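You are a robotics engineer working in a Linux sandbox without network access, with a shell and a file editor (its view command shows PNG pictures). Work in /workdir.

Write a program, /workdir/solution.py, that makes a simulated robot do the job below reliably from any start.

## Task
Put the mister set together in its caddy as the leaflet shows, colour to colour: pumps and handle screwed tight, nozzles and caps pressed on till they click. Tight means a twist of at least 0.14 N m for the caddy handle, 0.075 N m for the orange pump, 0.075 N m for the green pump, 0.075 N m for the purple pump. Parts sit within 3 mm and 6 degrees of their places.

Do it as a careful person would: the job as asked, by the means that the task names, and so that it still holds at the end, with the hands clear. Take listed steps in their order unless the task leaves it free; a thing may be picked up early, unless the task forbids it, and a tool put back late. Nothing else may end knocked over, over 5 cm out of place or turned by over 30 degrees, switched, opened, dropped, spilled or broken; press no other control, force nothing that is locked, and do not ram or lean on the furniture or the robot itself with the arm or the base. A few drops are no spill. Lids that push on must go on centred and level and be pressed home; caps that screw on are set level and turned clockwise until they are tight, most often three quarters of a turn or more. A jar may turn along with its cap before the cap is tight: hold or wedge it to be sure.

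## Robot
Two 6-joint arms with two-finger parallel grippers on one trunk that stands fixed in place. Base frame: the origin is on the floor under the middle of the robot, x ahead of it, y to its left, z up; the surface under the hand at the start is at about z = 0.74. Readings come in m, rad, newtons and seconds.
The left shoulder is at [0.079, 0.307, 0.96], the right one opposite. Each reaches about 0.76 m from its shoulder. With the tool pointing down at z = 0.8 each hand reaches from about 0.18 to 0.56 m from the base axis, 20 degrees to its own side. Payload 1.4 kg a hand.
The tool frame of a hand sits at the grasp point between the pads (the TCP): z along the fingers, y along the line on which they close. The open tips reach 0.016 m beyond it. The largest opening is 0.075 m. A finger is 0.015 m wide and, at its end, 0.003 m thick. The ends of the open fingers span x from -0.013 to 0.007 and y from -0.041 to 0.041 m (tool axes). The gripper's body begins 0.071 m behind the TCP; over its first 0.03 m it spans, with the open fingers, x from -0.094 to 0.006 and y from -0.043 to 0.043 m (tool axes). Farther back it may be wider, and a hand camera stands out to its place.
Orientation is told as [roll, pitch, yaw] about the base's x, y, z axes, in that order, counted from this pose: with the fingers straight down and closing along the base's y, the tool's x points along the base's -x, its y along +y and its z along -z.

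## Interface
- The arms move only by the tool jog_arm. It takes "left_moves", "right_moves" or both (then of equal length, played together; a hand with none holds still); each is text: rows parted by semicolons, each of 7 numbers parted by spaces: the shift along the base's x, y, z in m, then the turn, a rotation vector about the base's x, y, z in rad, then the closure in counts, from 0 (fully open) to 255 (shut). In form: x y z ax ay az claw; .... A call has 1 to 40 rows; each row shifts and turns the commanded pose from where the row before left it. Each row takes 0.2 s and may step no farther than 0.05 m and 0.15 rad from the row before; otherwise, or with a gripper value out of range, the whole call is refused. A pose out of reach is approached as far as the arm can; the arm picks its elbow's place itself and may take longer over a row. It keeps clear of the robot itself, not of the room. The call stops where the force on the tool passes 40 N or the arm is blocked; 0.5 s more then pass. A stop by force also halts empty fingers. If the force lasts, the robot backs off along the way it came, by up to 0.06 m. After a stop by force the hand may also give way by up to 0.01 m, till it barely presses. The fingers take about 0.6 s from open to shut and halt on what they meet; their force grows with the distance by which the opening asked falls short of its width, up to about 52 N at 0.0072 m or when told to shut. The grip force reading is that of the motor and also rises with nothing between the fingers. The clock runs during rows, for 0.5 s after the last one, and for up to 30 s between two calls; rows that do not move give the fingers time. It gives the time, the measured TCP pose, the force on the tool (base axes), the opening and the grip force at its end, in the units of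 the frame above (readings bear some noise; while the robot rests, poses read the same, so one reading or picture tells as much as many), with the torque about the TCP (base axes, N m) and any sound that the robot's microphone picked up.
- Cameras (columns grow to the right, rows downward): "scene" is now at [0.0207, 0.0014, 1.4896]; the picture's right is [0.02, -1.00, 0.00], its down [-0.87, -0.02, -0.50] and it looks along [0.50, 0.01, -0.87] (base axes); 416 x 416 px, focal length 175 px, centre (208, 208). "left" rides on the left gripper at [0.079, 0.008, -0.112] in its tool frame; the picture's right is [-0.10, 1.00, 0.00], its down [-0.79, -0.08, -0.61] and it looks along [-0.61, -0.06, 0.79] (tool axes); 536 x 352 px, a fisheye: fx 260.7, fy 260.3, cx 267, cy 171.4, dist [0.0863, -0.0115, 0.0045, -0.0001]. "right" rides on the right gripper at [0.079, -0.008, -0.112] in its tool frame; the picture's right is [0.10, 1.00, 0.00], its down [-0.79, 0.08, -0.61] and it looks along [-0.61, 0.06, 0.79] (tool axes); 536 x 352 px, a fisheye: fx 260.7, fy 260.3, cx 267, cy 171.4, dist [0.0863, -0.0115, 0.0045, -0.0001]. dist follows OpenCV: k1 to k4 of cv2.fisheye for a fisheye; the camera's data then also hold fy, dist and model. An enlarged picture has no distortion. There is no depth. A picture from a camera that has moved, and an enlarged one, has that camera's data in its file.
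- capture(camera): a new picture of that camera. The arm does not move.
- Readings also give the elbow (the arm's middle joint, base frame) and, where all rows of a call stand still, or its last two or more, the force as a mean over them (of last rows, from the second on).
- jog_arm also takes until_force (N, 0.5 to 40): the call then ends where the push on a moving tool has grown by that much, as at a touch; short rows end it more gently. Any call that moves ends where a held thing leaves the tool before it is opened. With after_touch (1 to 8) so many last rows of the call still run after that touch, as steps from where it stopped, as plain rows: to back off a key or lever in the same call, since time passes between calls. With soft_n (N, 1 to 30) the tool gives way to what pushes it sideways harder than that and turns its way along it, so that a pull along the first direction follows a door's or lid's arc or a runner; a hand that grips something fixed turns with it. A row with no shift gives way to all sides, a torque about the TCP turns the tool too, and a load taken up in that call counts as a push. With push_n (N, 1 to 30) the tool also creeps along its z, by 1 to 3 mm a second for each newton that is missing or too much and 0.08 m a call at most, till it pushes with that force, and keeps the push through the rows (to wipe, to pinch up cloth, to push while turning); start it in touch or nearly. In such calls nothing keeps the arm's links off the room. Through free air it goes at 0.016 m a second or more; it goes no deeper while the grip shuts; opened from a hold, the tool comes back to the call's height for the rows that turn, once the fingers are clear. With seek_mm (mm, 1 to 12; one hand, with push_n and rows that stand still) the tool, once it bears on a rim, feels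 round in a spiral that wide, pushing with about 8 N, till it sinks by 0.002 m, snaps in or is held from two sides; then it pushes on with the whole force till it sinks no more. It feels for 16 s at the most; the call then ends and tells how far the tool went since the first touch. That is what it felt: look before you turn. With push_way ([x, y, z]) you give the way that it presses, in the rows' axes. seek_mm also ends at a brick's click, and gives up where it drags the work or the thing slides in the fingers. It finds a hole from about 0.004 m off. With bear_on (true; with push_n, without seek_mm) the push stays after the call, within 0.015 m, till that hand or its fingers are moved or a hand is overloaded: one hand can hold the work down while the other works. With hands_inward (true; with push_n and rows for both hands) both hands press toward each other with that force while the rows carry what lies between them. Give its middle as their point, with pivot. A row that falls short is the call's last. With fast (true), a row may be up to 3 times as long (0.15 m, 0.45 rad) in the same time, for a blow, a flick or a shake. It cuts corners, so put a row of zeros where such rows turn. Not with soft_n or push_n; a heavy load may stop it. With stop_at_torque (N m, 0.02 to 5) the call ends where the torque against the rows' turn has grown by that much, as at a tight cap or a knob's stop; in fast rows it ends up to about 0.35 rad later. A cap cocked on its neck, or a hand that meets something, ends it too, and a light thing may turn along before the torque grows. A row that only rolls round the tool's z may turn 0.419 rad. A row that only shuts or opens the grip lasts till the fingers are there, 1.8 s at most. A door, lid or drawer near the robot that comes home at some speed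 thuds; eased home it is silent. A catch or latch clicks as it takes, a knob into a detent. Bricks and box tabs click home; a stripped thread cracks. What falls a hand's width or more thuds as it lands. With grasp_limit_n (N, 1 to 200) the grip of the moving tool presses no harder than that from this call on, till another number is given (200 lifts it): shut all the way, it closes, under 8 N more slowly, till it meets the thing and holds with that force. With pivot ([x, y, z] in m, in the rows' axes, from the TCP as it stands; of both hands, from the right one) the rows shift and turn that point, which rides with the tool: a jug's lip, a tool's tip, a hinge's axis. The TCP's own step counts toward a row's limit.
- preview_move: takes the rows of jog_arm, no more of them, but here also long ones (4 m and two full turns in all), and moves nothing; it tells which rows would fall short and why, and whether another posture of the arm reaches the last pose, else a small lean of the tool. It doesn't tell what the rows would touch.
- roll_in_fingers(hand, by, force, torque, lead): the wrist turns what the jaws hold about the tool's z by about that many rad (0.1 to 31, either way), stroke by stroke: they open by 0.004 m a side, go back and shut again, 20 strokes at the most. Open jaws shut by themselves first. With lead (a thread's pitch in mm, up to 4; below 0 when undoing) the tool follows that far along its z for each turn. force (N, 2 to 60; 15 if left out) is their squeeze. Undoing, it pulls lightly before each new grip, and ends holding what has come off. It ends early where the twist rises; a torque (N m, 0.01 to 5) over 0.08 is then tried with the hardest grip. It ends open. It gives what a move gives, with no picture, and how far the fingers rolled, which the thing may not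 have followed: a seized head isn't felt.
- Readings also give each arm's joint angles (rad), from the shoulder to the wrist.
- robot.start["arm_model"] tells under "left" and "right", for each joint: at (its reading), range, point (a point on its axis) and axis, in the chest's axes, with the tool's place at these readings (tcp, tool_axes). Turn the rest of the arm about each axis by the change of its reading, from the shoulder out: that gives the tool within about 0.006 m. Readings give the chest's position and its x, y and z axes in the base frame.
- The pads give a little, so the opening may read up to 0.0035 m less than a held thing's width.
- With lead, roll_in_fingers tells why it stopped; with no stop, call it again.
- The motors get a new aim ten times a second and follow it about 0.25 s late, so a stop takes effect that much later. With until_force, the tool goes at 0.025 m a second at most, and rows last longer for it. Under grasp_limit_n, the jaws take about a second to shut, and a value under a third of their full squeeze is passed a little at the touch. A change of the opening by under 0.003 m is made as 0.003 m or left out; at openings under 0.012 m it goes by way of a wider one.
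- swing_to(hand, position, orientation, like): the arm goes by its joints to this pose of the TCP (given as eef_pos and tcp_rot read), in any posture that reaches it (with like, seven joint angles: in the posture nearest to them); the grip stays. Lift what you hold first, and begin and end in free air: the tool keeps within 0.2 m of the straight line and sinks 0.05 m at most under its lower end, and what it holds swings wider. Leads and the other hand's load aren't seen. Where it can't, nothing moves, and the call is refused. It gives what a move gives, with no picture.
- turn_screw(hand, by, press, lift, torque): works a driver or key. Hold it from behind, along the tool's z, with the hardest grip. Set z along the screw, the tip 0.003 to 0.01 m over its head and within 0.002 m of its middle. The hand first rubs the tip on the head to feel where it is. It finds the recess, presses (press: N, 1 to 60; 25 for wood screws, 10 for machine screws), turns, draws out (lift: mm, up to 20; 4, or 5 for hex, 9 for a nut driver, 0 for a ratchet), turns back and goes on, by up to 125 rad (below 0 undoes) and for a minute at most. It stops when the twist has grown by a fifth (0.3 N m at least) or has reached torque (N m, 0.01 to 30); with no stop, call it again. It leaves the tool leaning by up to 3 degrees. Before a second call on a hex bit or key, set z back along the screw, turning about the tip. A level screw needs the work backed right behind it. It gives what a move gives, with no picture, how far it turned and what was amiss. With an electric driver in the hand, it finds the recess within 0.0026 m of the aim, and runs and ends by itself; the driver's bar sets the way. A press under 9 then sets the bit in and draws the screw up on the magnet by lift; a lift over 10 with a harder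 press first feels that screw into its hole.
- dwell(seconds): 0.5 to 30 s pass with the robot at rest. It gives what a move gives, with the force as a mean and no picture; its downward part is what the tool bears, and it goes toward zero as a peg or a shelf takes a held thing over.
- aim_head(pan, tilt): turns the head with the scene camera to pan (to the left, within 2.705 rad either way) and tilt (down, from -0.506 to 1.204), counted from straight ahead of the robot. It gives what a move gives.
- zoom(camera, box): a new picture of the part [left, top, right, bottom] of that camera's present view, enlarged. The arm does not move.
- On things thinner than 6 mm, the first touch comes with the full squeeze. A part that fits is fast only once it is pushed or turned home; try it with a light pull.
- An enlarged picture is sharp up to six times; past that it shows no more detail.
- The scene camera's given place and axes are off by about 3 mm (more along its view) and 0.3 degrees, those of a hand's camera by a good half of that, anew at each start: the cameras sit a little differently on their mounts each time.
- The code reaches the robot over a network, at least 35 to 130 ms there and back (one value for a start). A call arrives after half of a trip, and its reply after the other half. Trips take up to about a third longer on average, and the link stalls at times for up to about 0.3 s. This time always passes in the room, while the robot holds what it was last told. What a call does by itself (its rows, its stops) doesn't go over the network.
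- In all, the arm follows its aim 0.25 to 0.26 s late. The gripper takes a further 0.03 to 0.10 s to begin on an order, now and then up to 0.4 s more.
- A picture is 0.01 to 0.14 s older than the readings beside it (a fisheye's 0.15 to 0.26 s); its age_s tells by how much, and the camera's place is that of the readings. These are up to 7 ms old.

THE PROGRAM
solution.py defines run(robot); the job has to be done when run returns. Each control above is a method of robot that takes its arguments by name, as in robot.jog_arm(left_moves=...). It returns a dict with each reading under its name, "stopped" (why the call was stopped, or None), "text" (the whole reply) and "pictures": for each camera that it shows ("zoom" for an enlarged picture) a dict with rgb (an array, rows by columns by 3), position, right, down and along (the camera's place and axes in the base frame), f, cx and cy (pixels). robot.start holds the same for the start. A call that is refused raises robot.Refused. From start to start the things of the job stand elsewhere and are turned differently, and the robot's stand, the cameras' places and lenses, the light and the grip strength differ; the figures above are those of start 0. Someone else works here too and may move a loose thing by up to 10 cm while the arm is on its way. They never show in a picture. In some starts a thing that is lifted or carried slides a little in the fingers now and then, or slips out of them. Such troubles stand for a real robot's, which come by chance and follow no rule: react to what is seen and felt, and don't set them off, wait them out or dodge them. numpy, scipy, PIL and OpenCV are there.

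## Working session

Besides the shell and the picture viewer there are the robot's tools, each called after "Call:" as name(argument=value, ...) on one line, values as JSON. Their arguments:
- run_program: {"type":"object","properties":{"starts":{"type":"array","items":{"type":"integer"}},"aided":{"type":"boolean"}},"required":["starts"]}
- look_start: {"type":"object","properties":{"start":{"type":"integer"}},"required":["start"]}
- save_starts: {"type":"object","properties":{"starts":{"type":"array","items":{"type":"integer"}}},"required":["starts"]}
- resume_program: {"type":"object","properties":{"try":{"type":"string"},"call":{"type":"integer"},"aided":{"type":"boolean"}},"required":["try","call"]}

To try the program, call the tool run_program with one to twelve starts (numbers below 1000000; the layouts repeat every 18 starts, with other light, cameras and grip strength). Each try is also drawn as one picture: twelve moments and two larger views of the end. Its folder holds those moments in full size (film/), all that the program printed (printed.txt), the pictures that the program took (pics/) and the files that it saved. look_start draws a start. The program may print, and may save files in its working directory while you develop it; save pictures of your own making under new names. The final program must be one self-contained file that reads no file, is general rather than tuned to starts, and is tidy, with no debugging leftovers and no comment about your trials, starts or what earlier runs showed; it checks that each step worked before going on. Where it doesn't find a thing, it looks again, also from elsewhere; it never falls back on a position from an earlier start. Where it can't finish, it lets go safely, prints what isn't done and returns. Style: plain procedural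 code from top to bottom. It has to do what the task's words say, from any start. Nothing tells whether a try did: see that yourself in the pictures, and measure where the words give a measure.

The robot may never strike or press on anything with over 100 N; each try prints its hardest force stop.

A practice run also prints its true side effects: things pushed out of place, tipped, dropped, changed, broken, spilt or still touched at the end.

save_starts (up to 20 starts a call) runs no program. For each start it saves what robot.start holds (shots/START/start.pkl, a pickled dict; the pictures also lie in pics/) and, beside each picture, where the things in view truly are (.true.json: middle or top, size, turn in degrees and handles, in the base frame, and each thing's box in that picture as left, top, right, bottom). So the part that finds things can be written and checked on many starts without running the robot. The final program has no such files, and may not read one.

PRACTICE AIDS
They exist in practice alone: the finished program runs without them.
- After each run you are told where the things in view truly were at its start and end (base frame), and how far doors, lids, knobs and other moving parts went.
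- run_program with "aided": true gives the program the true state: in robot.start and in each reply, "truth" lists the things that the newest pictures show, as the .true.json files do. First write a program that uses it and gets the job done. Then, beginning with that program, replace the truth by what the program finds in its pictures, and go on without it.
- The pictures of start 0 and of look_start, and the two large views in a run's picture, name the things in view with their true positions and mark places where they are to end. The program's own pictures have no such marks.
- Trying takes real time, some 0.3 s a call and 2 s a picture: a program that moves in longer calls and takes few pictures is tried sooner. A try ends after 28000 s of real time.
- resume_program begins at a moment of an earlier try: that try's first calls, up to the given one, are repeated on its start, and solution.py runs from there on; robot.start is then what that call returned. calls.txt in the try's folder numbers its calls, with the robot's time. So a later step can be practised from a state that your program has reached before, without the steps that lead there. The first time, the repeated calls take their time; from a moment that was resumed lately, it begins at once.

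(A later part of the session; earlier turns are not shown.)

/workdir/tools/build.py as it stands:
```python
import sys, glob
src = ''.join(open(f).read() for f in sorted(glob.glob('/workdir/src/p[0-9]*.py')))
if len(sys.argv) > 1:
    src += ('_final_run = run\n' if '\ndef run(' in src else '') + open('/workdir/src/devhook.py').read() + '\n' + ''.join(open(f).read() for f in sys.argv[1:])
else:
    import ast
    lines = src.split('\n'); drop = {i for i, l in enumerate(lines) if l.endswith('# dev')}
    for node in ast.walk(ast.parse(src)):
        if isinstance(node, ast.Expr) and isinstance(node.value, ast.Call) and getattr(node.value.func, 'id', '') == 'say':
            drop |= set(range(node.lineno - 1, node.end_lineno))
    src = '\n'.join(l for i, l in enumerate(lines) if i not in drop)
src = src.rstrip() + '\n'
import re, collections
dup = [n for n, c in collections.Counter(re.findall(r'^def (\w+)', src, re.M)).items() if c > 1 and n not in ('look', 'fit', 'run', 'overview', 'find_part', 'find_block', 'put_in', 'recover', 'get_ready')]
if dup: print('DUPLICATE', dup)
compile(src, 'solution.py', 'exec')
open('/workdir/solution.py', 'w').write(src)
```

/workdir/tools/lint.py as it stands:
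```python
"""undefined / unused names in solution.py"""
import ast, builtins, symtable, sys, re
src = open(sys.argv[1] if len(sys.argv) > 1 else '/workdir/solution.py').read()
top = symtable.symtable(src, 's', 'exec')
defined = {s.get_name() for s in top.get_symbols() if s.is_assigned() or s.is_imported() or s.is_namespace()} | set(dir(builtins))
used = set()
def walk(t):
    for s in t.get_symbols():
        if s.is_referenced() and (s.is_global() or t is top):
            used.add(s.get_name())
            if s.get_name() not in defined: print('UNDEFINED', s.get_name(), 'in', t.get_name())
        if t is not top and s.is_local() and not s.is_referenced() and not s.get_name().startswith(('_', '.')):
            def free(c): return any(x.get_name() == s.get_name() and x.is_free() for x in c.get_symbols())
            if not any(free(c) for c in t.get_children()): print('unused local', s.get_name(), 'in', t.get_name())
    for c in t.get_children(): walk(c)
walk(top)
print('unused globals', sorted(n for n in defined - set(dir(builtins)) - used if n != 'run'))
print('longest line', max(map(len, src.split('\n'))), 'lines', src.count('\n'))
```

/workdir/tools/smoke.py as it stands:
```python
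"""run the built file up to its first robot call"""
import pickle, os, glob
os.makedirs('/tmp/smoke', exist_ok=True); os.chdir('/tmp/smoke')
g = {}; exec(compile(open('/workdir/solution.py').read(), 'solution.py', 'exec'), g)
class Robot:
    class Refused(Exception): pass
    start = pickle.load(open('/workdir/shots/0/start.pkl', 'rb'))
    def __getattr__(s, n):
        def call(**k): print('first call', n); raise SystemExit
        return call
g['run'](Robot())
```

Call:
run_program(starts=[265,253,254,255,257,258,259,260], aided=true)

```text
start 265: the program ran to its end; ended at 1293 s after 691 calls; force stops 0; side effects: none; picture: runs/072_start265/film.png
truly, at the start (base frame, m): bamboo caddy middle [0.421, 0.117, 0.76], turned -164.0 degrees; orange bottle middle [0.454, 0.347, 0.782], turned -114.0 degrees; green bottle middle [0.531, 0.493, 0.782], turned -153.0 degrees; purple bottle middle [0.433, 0.456, 0.782], turned 15.0 degrees; refill funnel middle [0.543, -0.146, 0.813], turned 166.0 degrees; caddy handle middle [0.354, 0.487, 0.812], turned 162.0 degrees; orange pump middle [0.603, -0.214, 0.753], turned 173.0 degrees; orange nozzle middle [0.414, -0.232, 0.747], turned 110.0 degrees; orange cap middle [0.357, 0.248, 0.754], turned 165.0 degrees; green pump middle [0.383, -0.205, 0.753], turned 143.0 degrees; green cap middle [0.376, 0.337, 0.754], turned 10.0 degrees; purple pump middle [0.441, -0.157, 0.752], turned -154.0 degrees; purple nozzle middle [0.448, -0.075, 0.747], turned 82.0 degrees; purple cap middle [0.534, 0.295, 0.754], turned 44.0 degrees; soap box middle [0.415, 0.635, 0.748], turned -84.0 degrees; pump holder middle [0.549, -0.121, 0.775], turned -104.0 degrees
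truly, at the end (base frame, m): bamboo caddy middle [0.421, 0.117, 0.76], turned -164.0 degrees; orange bottle middle [0.447, 0.166, 0.791], turned 52.0 degrees; green bottle middle [0.469, 0.091, 0.791], turned -156.0 degrees; purple bottle middle [0.393, 0.07, 0.791], turned 15.0 degrees; refill funnel middle [0.373, 0.145, 0.77], turned -159.0 degrees; caddy handle middle [0.354, 0.487, 0.812], turned 162.0 degrees; orange pump middle [0.447, 0.166, 0.81], turned 52.0 degrees; orange nozzle middle [0.414, -0.232, 0.747], turned 110.0 degrees; orange cap middle [0.357, 0.248, 0.754], turned 165.0 degrees; green pump middle [0.469, 0.091, 0.81], turned -26.0 degrees; green nozzle middle [0.53, -0.289, 0.747], turned 9.0 degrees; green cap middle [0.376, 0.337, 0.754], turned 10.0 degrees; purple pump middle [0.393, 0.07, 0.81], turned -21.0 degrees; purple nozzle middle [0.448, -0.075, 0.747], turned 82.0 degrees; purple cap middle [0.534, 0.295, 0.754], turned 44.0 degrees
pumps done

start 253: the program ran to its end; ended at 1331 s after 716 calls; force stops 0; side effects: none; picture: runs/072_start253/film.png
truly, at the start (base frame, m): bamboo caddy middle [0.504, -0.034, 0.76], turned 28.0 degrees; orange bottle middle [0.417, 0.13, 0.782], turned -135.0 degrees; green bottle middle [0.659, 0.29, 0.782], turned -103.0 degrees; purple bottle middle [0.528, 0.127, 0.782], turned 159.0 degrees; refill funnel middle [0.605, -0.296, 0.813], turned 180.0 degrees; caddy handle middle [0.543, 0.338, 0.812], turned 155.0 degrees; orange pump middle [0.383, -0.207, 0.753], turned -95.0 degrees; orange cap middle [0.537, 0.282, 0.754], turned -68.0 degrees; green pump middle [0.725, -0.35, 0.752], turned 128.0 degrees; green nozzle middle [0.433, -0.201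, 0.747], turned -93.0 degrees; green cap middle [0.437, 0.307, 0.754], turned -2.0 degrees; purple pump middle [0.388, -0.365, 0.755], turned 81.0 degrees; purple nozzle middle [0.389, -0.391, 0.747], turned 147.0 degrees; purple cap middle [0.416, 0.239, 0.754], turned 2.0 degrees; soap box middle [0.515, 0.485, 0.748], turned -84.0 degrees; pink mailer right inner wall middle [0.505, 0.606, 0.741], turned to 0.0 degrees (shut 90.0, open 0.0)
truly, at the end (base frame, m): bamboo caddy middle [0.504, -0.034, 0.76], turned 28.0 degrees; orange bottle middle [0.488, -0.085, 0.791], turned -109.0 degrees; green bottle middle [0.452, -0.017, 0.791], turned -101.0 degrees; purple bottle middle [0.521, 0.019, 0.791], turned -162.0 degrees; refill funnel middle [0.556, -0.049, 0.77], turned -152.0 degrees; caddy handle middle [0.543, 0.338, 0.812], turned 155.0 degrees; orange pump middle [0.488, -0.085, 0.81], turned -117.0 degrees; orange cap middle [0.537, 0.282, 0.754], turned -68.0 degrees; green pump middle [0.452, -0.017, 0.81], turned -155.0 degrees; green nozzle middle [0.433, -0.201, 0.747], turned -93.0 degrees; green cap middle [0.437, 0.307, 0.754], turned -2.0 degrees; purple pump middle [0.521, 0.019, 0.81], turned -101.0 degrees; purple nozzle middle [0.389, -0.391, 0.747], turned 147.0 degrees; purple cap middle [0.416, 0.239, 0.754], turned 2.0 degrees
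truly, parts that move: pink mailer right inner wall turns from 90 (shut) to 0 (open) degrees: 0 at the start, 0 to 0 on the way, 0 at the end
Trouble: neither hand can get the green pump to its place
Trouble: neither hand can get the green pump to its place
pumps done

start 254: the program ran to its end; ended at 1264 s after 694 calls; force stops 0; side effects: none; picture: runs/072_start254/film.png
truly, at the start (base frame, m): bamboo caddy middle [0.412, 0.24, 0.76], turned -41.0 degrees; orange bottle middle [0.327, 0.467, 0.782], turned -143.0 degrees; green bottle middle [0.332, 0.36, 0.782], turned 36.0 degrees; purple bottle middle [0.532, 0.301, 0.782], turned -102.0 degrees; refill funnel middle [0.691, 0.051, 0.813], turned -147.0 degrees; caddy handle middle [0.091, 0.492, 0.812], turned -148.0 degrees; orange pump middle [0.467, 0.093, 0.753], turned -159.0 degrees; orange nozzle middle [0.503, -0.054, 0.747], turned -170.0 degrees; orange cap middle [0.247, 0.357, 0.754], turned -112.0 degrees; green pump middle [0.433, 0.022, 0.753], turned -105.0 degrees; green nozzle middle [0.302, 0.299, 0.747], turned 65.0 degrees; green cap middle [0.377, 0.44, 0.754], turned -42.0 degrees; purple pump middle [0.627, -0.007, 0.753], turned 34.0 degrees; purple cap middle [0.43, 0.395, 0.754], turned 92.0 degrees; hand cream box middle [0.099, 0.629, 0.748], turned -39.0 degrees; soap box middle [0.021, 0.566, 0.748], turned -39.0 degrees
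truly, at the end (base frame, m): bamboo caddy middle [0.412, 0.24, 0.76], turned -42.0 degrees; orange bottle middle [0.356, 0.237, 0.791], turned -143.0 degrees; green bottle middle [0.408, 0.295, 0.791], turned 73.0 degrees; purple bottle middle [0.466, 0.244, 0.791], turned -65.0 degrees; refill funnel middle [0.415, 0.185, 0.77], turned -138.0 degrees; caddy handle middle [0.091, 0.492, 0.812], turned -148.0 degrees; orange pump middle [0.356, 0.237, 0.81], turned -127.0 degrees; orange nozzle middle [0.503, -0.054, 0.747], turned -170.0 degrees; orange cap middle [0.247, 0.357, 0.754], turned -112.0 degrees; green pump middle [0.408, 0.295, 0.81], turned 163.0 degrees; green nozzle middle [0.302, 0.299, 0.747], turned 65.0 degrees; green cap middle [0.377, 0.44, 0.754], turned -42.0 degrees; purple pump middle [0.466, 0.244, 0.81], turned 174.0 degrees; purple cap middle [0.43, 0.395, 0.754], turned 92.0 degrees; soap box middle [0.021, 0.566, 0.748], turned -39.0 degrees; pink mailer right inner wall middle [-0.071, 0.644, 0.741], turned to 0.0 degrees (shut 90.0, open 0.0)
truly, parts that move: pink mailer right inner wall turns from 90 (shut) to 0 (open) degrees: 0 at the start, 0 to 0 on the way, 0 at the end
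pumps done

start 255: the program ran to its end; ended at 1316 s after 664 calls; force stops 0; side effects: none; picture: runs/072_start255/film.png
truly, at the start (base frame, m): bamboo caddy middle [0.487, 0.127, 0.76], turned 5.0 degrees; orange bottle middle [0.364, 0.498, 0.782], turned 76.0 degrees; green bottle middle [0.328, 0.414, 0.782], turned -35.0 degrees; purple bottle middle [0.349, 0.238, 0.782], turned -6.0 degrees; refill funnel middle [0.516, -0.18, 0.813], turned -178.0 degrees; caddy handle middle [0.44, 0.383, 0.812], turned -163.0 degrees; orange pump middle [0.395, -0.269, 0.753], turned 145.0 degrees; orange nozzle middle [0.636, -0.159, 0.747], turned 1.0 degrees; orange cap middle [0.386, 0.326, 0.754], turned -66.0 degrees; green pump middle [0.591, -0.096, 0.752], turned -112.0 degrees; green nozzle middle [0.433, -0.026, 0.747], turned -72.0 degrees; green cap middle [0.601, 0.278, 0.754], turned 10.0 degrees; purple pump middle [0.467, -0.205, 0.761], turned 74.0 degrees; purple nozzle middle [0.367, -0.157, 0.747], turned -180.0 degrees; purple cap middle [0.338, 0.1, 0.754], turned 32.0 degrees; pump holder middle [0.515, -0.154, 0.775], turned -88.0 degrees
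truly, at the end (base frame, m): bamboo caddy middle [0.487, 0.127, 0.76], turned 5.0 degrees; orange bottle middle [0.45, 0.086, 0.791], turned -79.0 degrees; green bottle middle [0.444, 0.162, 0.791], turned -27.0 degrees; purple bottle middle [0.523, 0.169, 0.791], turned 41.0 degrees; refill funnel middle [0.529, 0.091, 0.77], turned -152.0 degrees; caddy handle middle [0.44, 0.383, 0.812], turned -163.0 degrees; orange pump middle [0.45, 0.086, 0.81], turned 134.0 degrees; orange nozzle middle [0.636, -0.159, 0.747], turned 1.0 degrees; orange cap middle [0.386, 0.326, 0.754], turned -66.0 degrees; green pump middle [0.444, 0.162, 0.81], turned -159.0 degrees; green nozzle middle [0.433, -0.026, 0.747], turned -72.0 degrees; green cap middle [0.601, 0.278, 0.754], turned 10.0 degrees; purple pump middle [0.523, 0.169, 0.81], turned -123.0 degrees; purple nozzle middle [0.367, -0.157, 0.747], turned -180.0 degrees; purple cap middle [0.338, 0.1, 0.754], turned 32.0 degrees
pumps done

start 257: the program ran to its end; ended at 1292 s after 706 calls; force stops 0; side effects: none; picture: runs/072_start257/film.png
truly, at the start (base frame, m): bamboo caddy middle [0.507, -0.102, 0.76], turned 144.0 degrees; orange bottle middle [0.423, 0.172, 0.782], turned -7.0 degrees; green bottle middle [0.463, 0.058, 0.782], turned -101.0 degrees; purple bottle middle [0.525, 0.073, 0.782], turned 77.0 degrees; refill funnel middle [0.571, -0.382, 0.813], turned 164.0 degrees; caddy handle middle [0.511, 0.208, 0.812], turned 151.0 degrees; orange pump middle [0.698, -0.148, 0.753], turned -151.0 degrees; orange nozzle middle [0.422, -0.26, 0.747], turned 125.0 degrees; orange cap middle [0.723, 0.221, 0.754], turned -88.0 degrees; green pump middle [0.371, -0.27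, 0.753], turned -162.0 degrees; green nozzle middle [0.719, -0.462, 0.747], turned 96.0 degrees; green cap middle [0.689, 0.092, 0.754], turned 176.0 degrees; purple pump middle [0.365, -0.323, 0.753], turned 138.0 degrees; purple nozzle middle [0.716, -0.245, 0.747], turned -81.0 degrees; purple cap middle [0.617, 0.196, 0.754], turned -140.0 degrees; soap box middle [0.515, 0.385, 0.748], turned -84.0 degrees
truly, at the end (base frame, m): bamboo caddy middle [0.508, -0.101, 0.76], turned 144.0 degrees; orange bottle middle [0.562, -0.092, 0.791], turned 17.0 degrees; green bottle middle [0.516, -0.155, 0.791], turned -60.0 degrees; purple bottle middle [0.453, -0.11, 0.791], turned 121.0 degrees; refill funnel middle [0.5, -0.047, 0.77], turned -163.0 degrees; caddy handle middle [0.511, 0.208, 0.812], turned 151.0 degrees; orange pump middle [0.562, -0.092, 0.81], turned -90.0 degrees; orange nozzle middle [0.422, -0.26, 0.747], turned 125.0 degrees; orange cap middle [0.723, 0.221, 0.754], turned -88.0 degrees; green pump middle [0.516, -0.155, 0.81], turned -98.0 degrees; green nozzle middle [0.719, -0.462, 0.747], turned 96.0 degrees; green cap middle [0.689, 0.092, 0.754], turned 176.0 degrees; purple pump middle [0.453, -0.11, 0.81], turned -93.0 degrees; purple nozzle middle [0.716, -0.245, 0.747], turned -81.0 degrees; purple cap middle [0.617, 0.196, 0.754], turned -140.0 degrees; pink mailer right front ear middle [0.419, 0.585, 0.741], turned to -0.0 degrees (shut 90.0, open 0.0)
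truly, parts that move: pink mailer right front ear turns from 90 (shut) to 0 (open) degrees: -0 at the start, -0 to -0 on the way, -0 at the end
pumps done

start 258: the program ran to its end; ended at 1261 s after 672 calls; force stops 0; side effects: none; picture: runs/072_start258/film.png
truly, at the start (base frame, m): bamboo caddy middle [0.497, -0.07, 0.76], turned -87.0 degrees; orange bottle middle [0.638, 0.021, 0.782], turned -166.0 degrees; green bottle middle [0.535, 0.078, 0.782], turned 159.0 degrees; purple bottle middle [0.65, 0.264, 0.782], turned -139.0 degrees; refill funnel middle [0.603, -0.309, 0.813], turned 176.0 degrees; caddy handle middle [0.561, 0.307, 0.812], turned 169.0 degrees; orange pump middle [0.451, -0.255, 0.753], turned 67.0 degrees; orange nozzle middle [0.38, -0.33, 0.747], turned 32.0 degrees; orange cap middle [0.358, 0.2, 0.754], turned 65.0 degrees; green pump middle [0.484, -0.407, 0.753], turned 20.0 degrees; green nozzle middle [0.37, -0.075, 0.747], turned -168.0 degrees; green cap middle [0.377, 0.131, 0.754], turned -118.0 degrees; purple pump middle [0.401, -0.203, 0.753], turned -47.0 degrees; purple nozzle middle [0.465, -0.437, 0.747], turned -18.0 degrees; purple cap middle [0.377, 0.072, 0.754], turned -50.0 degrees; soap box middle [0.465, 0.435, 0.748], turned -84.0 degrees
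truly, at the end (base frame, m): bamboo caddy middle [0.498, -0.069, 0.76], turned -87.0 degrees; orange bottle middle [0.457, -0.033, 0.791], turned -111.0 degrees; green bottle middle [0.536, -0.027, 0.791], turned 12.0 degrees; purple bottle middle [0.54, -0.106, 0.791], turned -155.0 degrees; refill funnel middle [0.461, -0.11, 0.77], turned -158.0 degrees; caddy handle middle [0.561, 0.307, 0.812], turned 169.0 degrees; orange pump middle [0.457, -0.033, 0.81], turned -79.0 degrees; orange nozzle middle [0.38, -0.33, 0.747], turned 32.0 degrees; orange cap middle [0.358, 0.2, 0.754], turned 65.0 degrees; green pump middle [0.536, -0.027, 0.81], turned 38.0 degrees; green nozzle middle [0.37, -0.075, 0.747], turned -168.0 degrees; green cap middle [0.377, 0.131, 0.754], turned -118.0 degrees; purple pump middle [0.54, -0.106, 0.81], turned -85.0 degrees; purple nozzle middle [0.465, -0.437, 0.747], turned -18.0 degrees; purple cap middle [0.377, 0.072, 0.754], turned -50.0 degrees; pink mailer right front ear middle [0.369, 0.635, 0.741], turned to -0.0 degrees (shut 90.0, open 0.0)
truly, parts that move: pink mailer right front ear turns from 90 (shut) to 0 (open) degrees: -0 at the start, -0 to -0 on the way, -0 at the end
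pumps done

start 259: the program ran to its end; ended at 1306 s after 693 calls; force stops 0; side effects: none; picture: runs/072_start259/film.png
truly, at the start (base frame, m): bamboo caddy middle [0.538, 0.056, 0.76], turned 10.0 degrees; orange bottle middle [0.369, 0.199, 0.782], turned 41.0 degrees; green bottle middle [0.357, 0.322, 0.782], turned -158.0 degrees; purple bottle middle [0.565, 0.208, 0.782], turned -130.0 degrees; refill funnel middle [0.551, -0.204, 0.813], turned 180.0 degrees; caddy handle middle [0.575, 0.426, 0.812], turned 175.0 degrees; orange pump middle [0.644, -0.141, 0.753], turned -58.0 degrees; orange nozzle middle [0.429, -0.284, 0.747], turned 121.0 degrees; orange cap middle [0.475, 0.487, 0.754], turned -143.0 degrees; green pump middle [0.44, -0.242, 0.752], turned -39.0 degrees; green nozzle middle [0.461, -0.159, 0.747], turned -68.0 degrees; green cap middle [0.383, 0.043, 0.754], turned -8.0 degrees; purple pump middle [0.383, -0.224, 0.753], turned 89.0 degrees; purple nozzle middle [0.38, -0.096, 0.747], turned 100.0 degrees; purple cap middle [0.553, 0.369, 0.754], turned -132.0 degrees; pump holder middle [0.551, -0.178, 0.775], turned -90.0 degrees
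truly, at the end (base frame, m): bamboo caddy middle [0.538, 0.056, 0.76], turned 9.0 degrees; orange bottle middle [0.505, 0.012, 0.791], turned -73.0 degrees; green bottle middle [0.492, 0.089, 0.791], turned -139.0 degrees; purple bottle middle [0.57, 0.101, 0.791], turned -88.0 degrees; refill funnel middle [0.582, 0.024, 0.77], turned -159.0 degrees; caddy handle middle [0.575, 0.426, 0.812], turned 175.0 degrees; orange pump middle [0.505, 0.012, 0.81], turned 138.0 degrees; orange nozzle middle [0.429, -0.284, 0.747], turned 121.0 degrees; orange cap middle [0.475, 0.487, 0.754], turned -143.0 degrees; green pump middle [0.492, 0.089, 0.81], turned -140.0 degrees; green nozzle middle [0.461, -0.159, 0.747], turned -68.0 degrees; green cap middle [0.383, 0.043, 0.754], turned -8.0 degrees; purple pump middle [0.57, 0.101, 0.81], turned -145.0 degrees; purple nozzle middle [0.38, -0.096, 0.747], turned 100.0 degrees; purple cap middle [0.553, 0.369, 0.754], turned -132.0 degrees
pumps done

start 260: the program ran to its end; ended at 1404 s after 725 calls; force stops 0; side effects: none; picture: runs/072_start260/film.png
truly, at the start (base frame, m): bamboo caddy middle [0.525, 0.025, 0.76], turned -90.0 degrees; orange bottle middle [0.492, 0.398, 0.782], turned -18.0 degrees; green bottle middle [0.497, 0.251, 0.782], turned 122.0 degrees; purple bottle middle [0.385, 0.134, 0.782], turned 77.0 degrees; refill funnel middle [0.645, -0.251, 0.813], turned -172.0 degrees; caddy handle middle [0.431, 0.342, 0.812], turned -158.0 degrees; orange pump middle [0.442, -0.11, 0.753], turned -124.0 degrees; orange nozzle middle [0.402, -0.004, 0.747], turned -23.0 degrees; orange cap middle [0.368, 0.25, 0.754], turned -169.0 degrees; green pump middle [0.648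, -0.014, 0.753], turned -147.0 degrees; green nozzle middle [0.406, -0.124, 0.747], turned 127.0 degrees; green cap middle [0.456, 0.174, 0.754], turned 70.0 degrees; purple pump middle [0.577, -0.133, 0.753], turned 77.0 degrees; purple nozzle middle [0.366, 0.021, 0.747], turned -107.0 degrees; purple cap middle [0.377, 0.321, 0.754], turned -8.0 degrees; soap box middle [0.465, 0.535, 0.748], turned -84.0 degrees
truly, at the end (base frame, m): bamboo caddy middle [0.525, 0.025, 0.76], turned -90.0 degrees; orange bottle middle [0.485, 0.064, 0.791], turned 48.0 degrees; green bottle middle [0.563, 0.064, 0.791], turned 163.0 degrees; purple bottle middle [0.564, -0.013, 0.791], turned -70.0 degrees; refill funnel middle [0.486, -0.013, 0.77], turned -144.0 degrees; caddy handle middle [0.431, 0.342, 0.812], turned -158.0 degrees; orange pump middle [0.485, 0.064, 0.81], turned -73.0 degrees; orange nozzle middle [0.402, -0.004, 0.747], turned -23.0 degrees; orange cap middle [0.368, 0.25, 0.754], turned -169.0 degrees; green pump middle [0.563, 0.064, 0.81], turned -142.0 degrees; green nozzle middle [0.406, -0.124, 0.747], turned 127.0 degrees; green cap middle [0.456, 0.174, 0.754], turned 70.0 degrees; purple pump middle [0.564, -0.013, 0.81], turned 47.0 degrees; purple nozzle middle [0.366, 0.021, 0.747], turned -107.0 degrees; purple cap middle [0.377, 0.321, 0.754], turned -8.0 degrees; pink mailer right front ear middle [0.369, 0.735, 0.741], turned to -0.0 degrees (shut 90.0, open 0.0)
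truly, parts that move: pink mailer right front ear turns from 90 (shut) to 0 (open) degrees: -0 at the start, -0 to -0 on the way, -0 at the end
pumps done
```

```bash
cd /workdir; n=$(ls -d runs/*_start260 | tail -1 | cut -c6-8); echo run $n; for d in runs/${n}_*; do grep -h "REL.*pump\| strokes \|EXTRA" $d/dev.txt 2>/dev/null | python3 -c "
import sys,re
lean=extra=''
for l in sys.stdin:
    m=re.search(r'strokes \w+ pump (\w+) lean (-?\d+) sweep (\d+)',l)
    if m: lean=m.group(1)[0]+m.group(2)+'/'+m.group(3)
    m=re.search(r'EXTRA \w+ pump (.*)',l)
    if m: extra=m.group(1)
    m=re.search(r'REL (\w+) pump (\[.*\])',l)
    if m: r=eval(m.group(2)); print('$(basename $d | cut -c10-)',m.group(1),lean,extra,[-x for x in r if abs(x)>1])
"; done; python3 tools/build.py
```

```text
run 072
253 purple l40/108 total 720 gain at 30 N 0 [105, 103, 106, 106, 107, 107, 85]
253 orange r20/108 total 720 gain at 30 N 0 [105, 106, 106, 105, 107, 108, 84]
253 green r20/108 total 720 gain at 30 N 0 [106, 106, 106, 105, 107, 106, 84]
254 purple l0/108 total 720 gain at 30 N 0 [99, 106, 105, 106, 106, 105, 93]
254 green l0/108 total 720 gain at 30 N 0 [101, 105, 106, 105, 106, 105, 92]
254 orange l0/108 total 720 gain at 30 N -1 [102, 103, 106, 103, 106, 106, 92]
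255 purple l20/108 total 721 gain at 30 N -1 [104, 106, 106, 107, 106, 106, 85]
255 green l0/108 total 720 gain at 30 N 0 [106, 104, 106, 106, 105, 105, 87]
255 orange l10/108 total 720 gain at 30 N 0 [103, 106, 105, 105, 106, 106, 88]
257 orange r40/108 total 720 gain at 30 N -1 [105, 106, 106, 104, 106, 106, 85]
257 green r20/108 total 720 gain at 30 N 0 [106, 104, 106, 105, 106, 106, 87]
257 purple r10/108 total 719 gain at 30 N 1 [95, 99, 105, 107, 106, 106, 102]
258 purple r40/108 total 720 gain at 30 N 0 [105, 106, 104, 105, 105, 105, 89]
258 green r40/96 total 720 gain at 30 N 0 [95, 93, 95, 94, 93, 93, 94, 62]
258 orange r20/108 total 721 gain at 30 N -1 [107, 105, 105, 106, 106, 105, 86]
259 purple l40/108 total 720 gain at 30 N 0 [104, 104, 105, 105, 107, 106, 86, 4]
259 orange l30/108 total 720 gain at 30 N 0 [103, 105, 105, 105, 107, 107, 89]
259 green l20/108 total 720 gain at 30 N 1 [106, 105, 106, 106, 106, 107, 86]
260 green l40/108 total 719 gain at 30 N 1 [106, 106, 106, 106, 107, 107, 82]
260 purple r50/96 total 720 gain at 30 N 0 [94, 94, 91, 93, 93, 94, 94, 66]
260 orange l20/108 total 720 gain at 30 N 0 [106, 105, 107, 107, 107, 107, 82]
265 green l10/108 total 721 gain at 30 N 0 [104, 105, 104, 104, 105, 107, 90]
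265 orange l0/108 total 721 gain at 30 N -1 [105, 107, 105, 104, 106, 106, 88]
265 purple l0/108 total 720 gain at 30 N 0 [106, 104, 106, 106, 106, 107, 85]
```

```bash
cd /workdir && python3 tools/build.py && python3 tools/lint.py | grep -v "unused local"; OMP_NUM_THREADS=1 python3 tools/smoke.py 2>&1 | tail -1; grep -n -i "truth\|_DEV\|say(\|pickle\|open(\|# dev\|imwrite\|turning_hold" solution.py; mkdir -p src_bak_073 && cp src/*.py src_bak_073/ && cp solution.py src_bak_073/solution_073.py; ls -d runs/*_start{268,27?,280} 2>/dev/null
```

```text
unused globals []
longest line 140 lines 2595
first call jog_arm
2322:def turning_hold(kind, lean):
2334:        tools = np.array([turn(UP * yaw) for yaw in yaws]) @ inverse(turning_hold(kind, lean))
```

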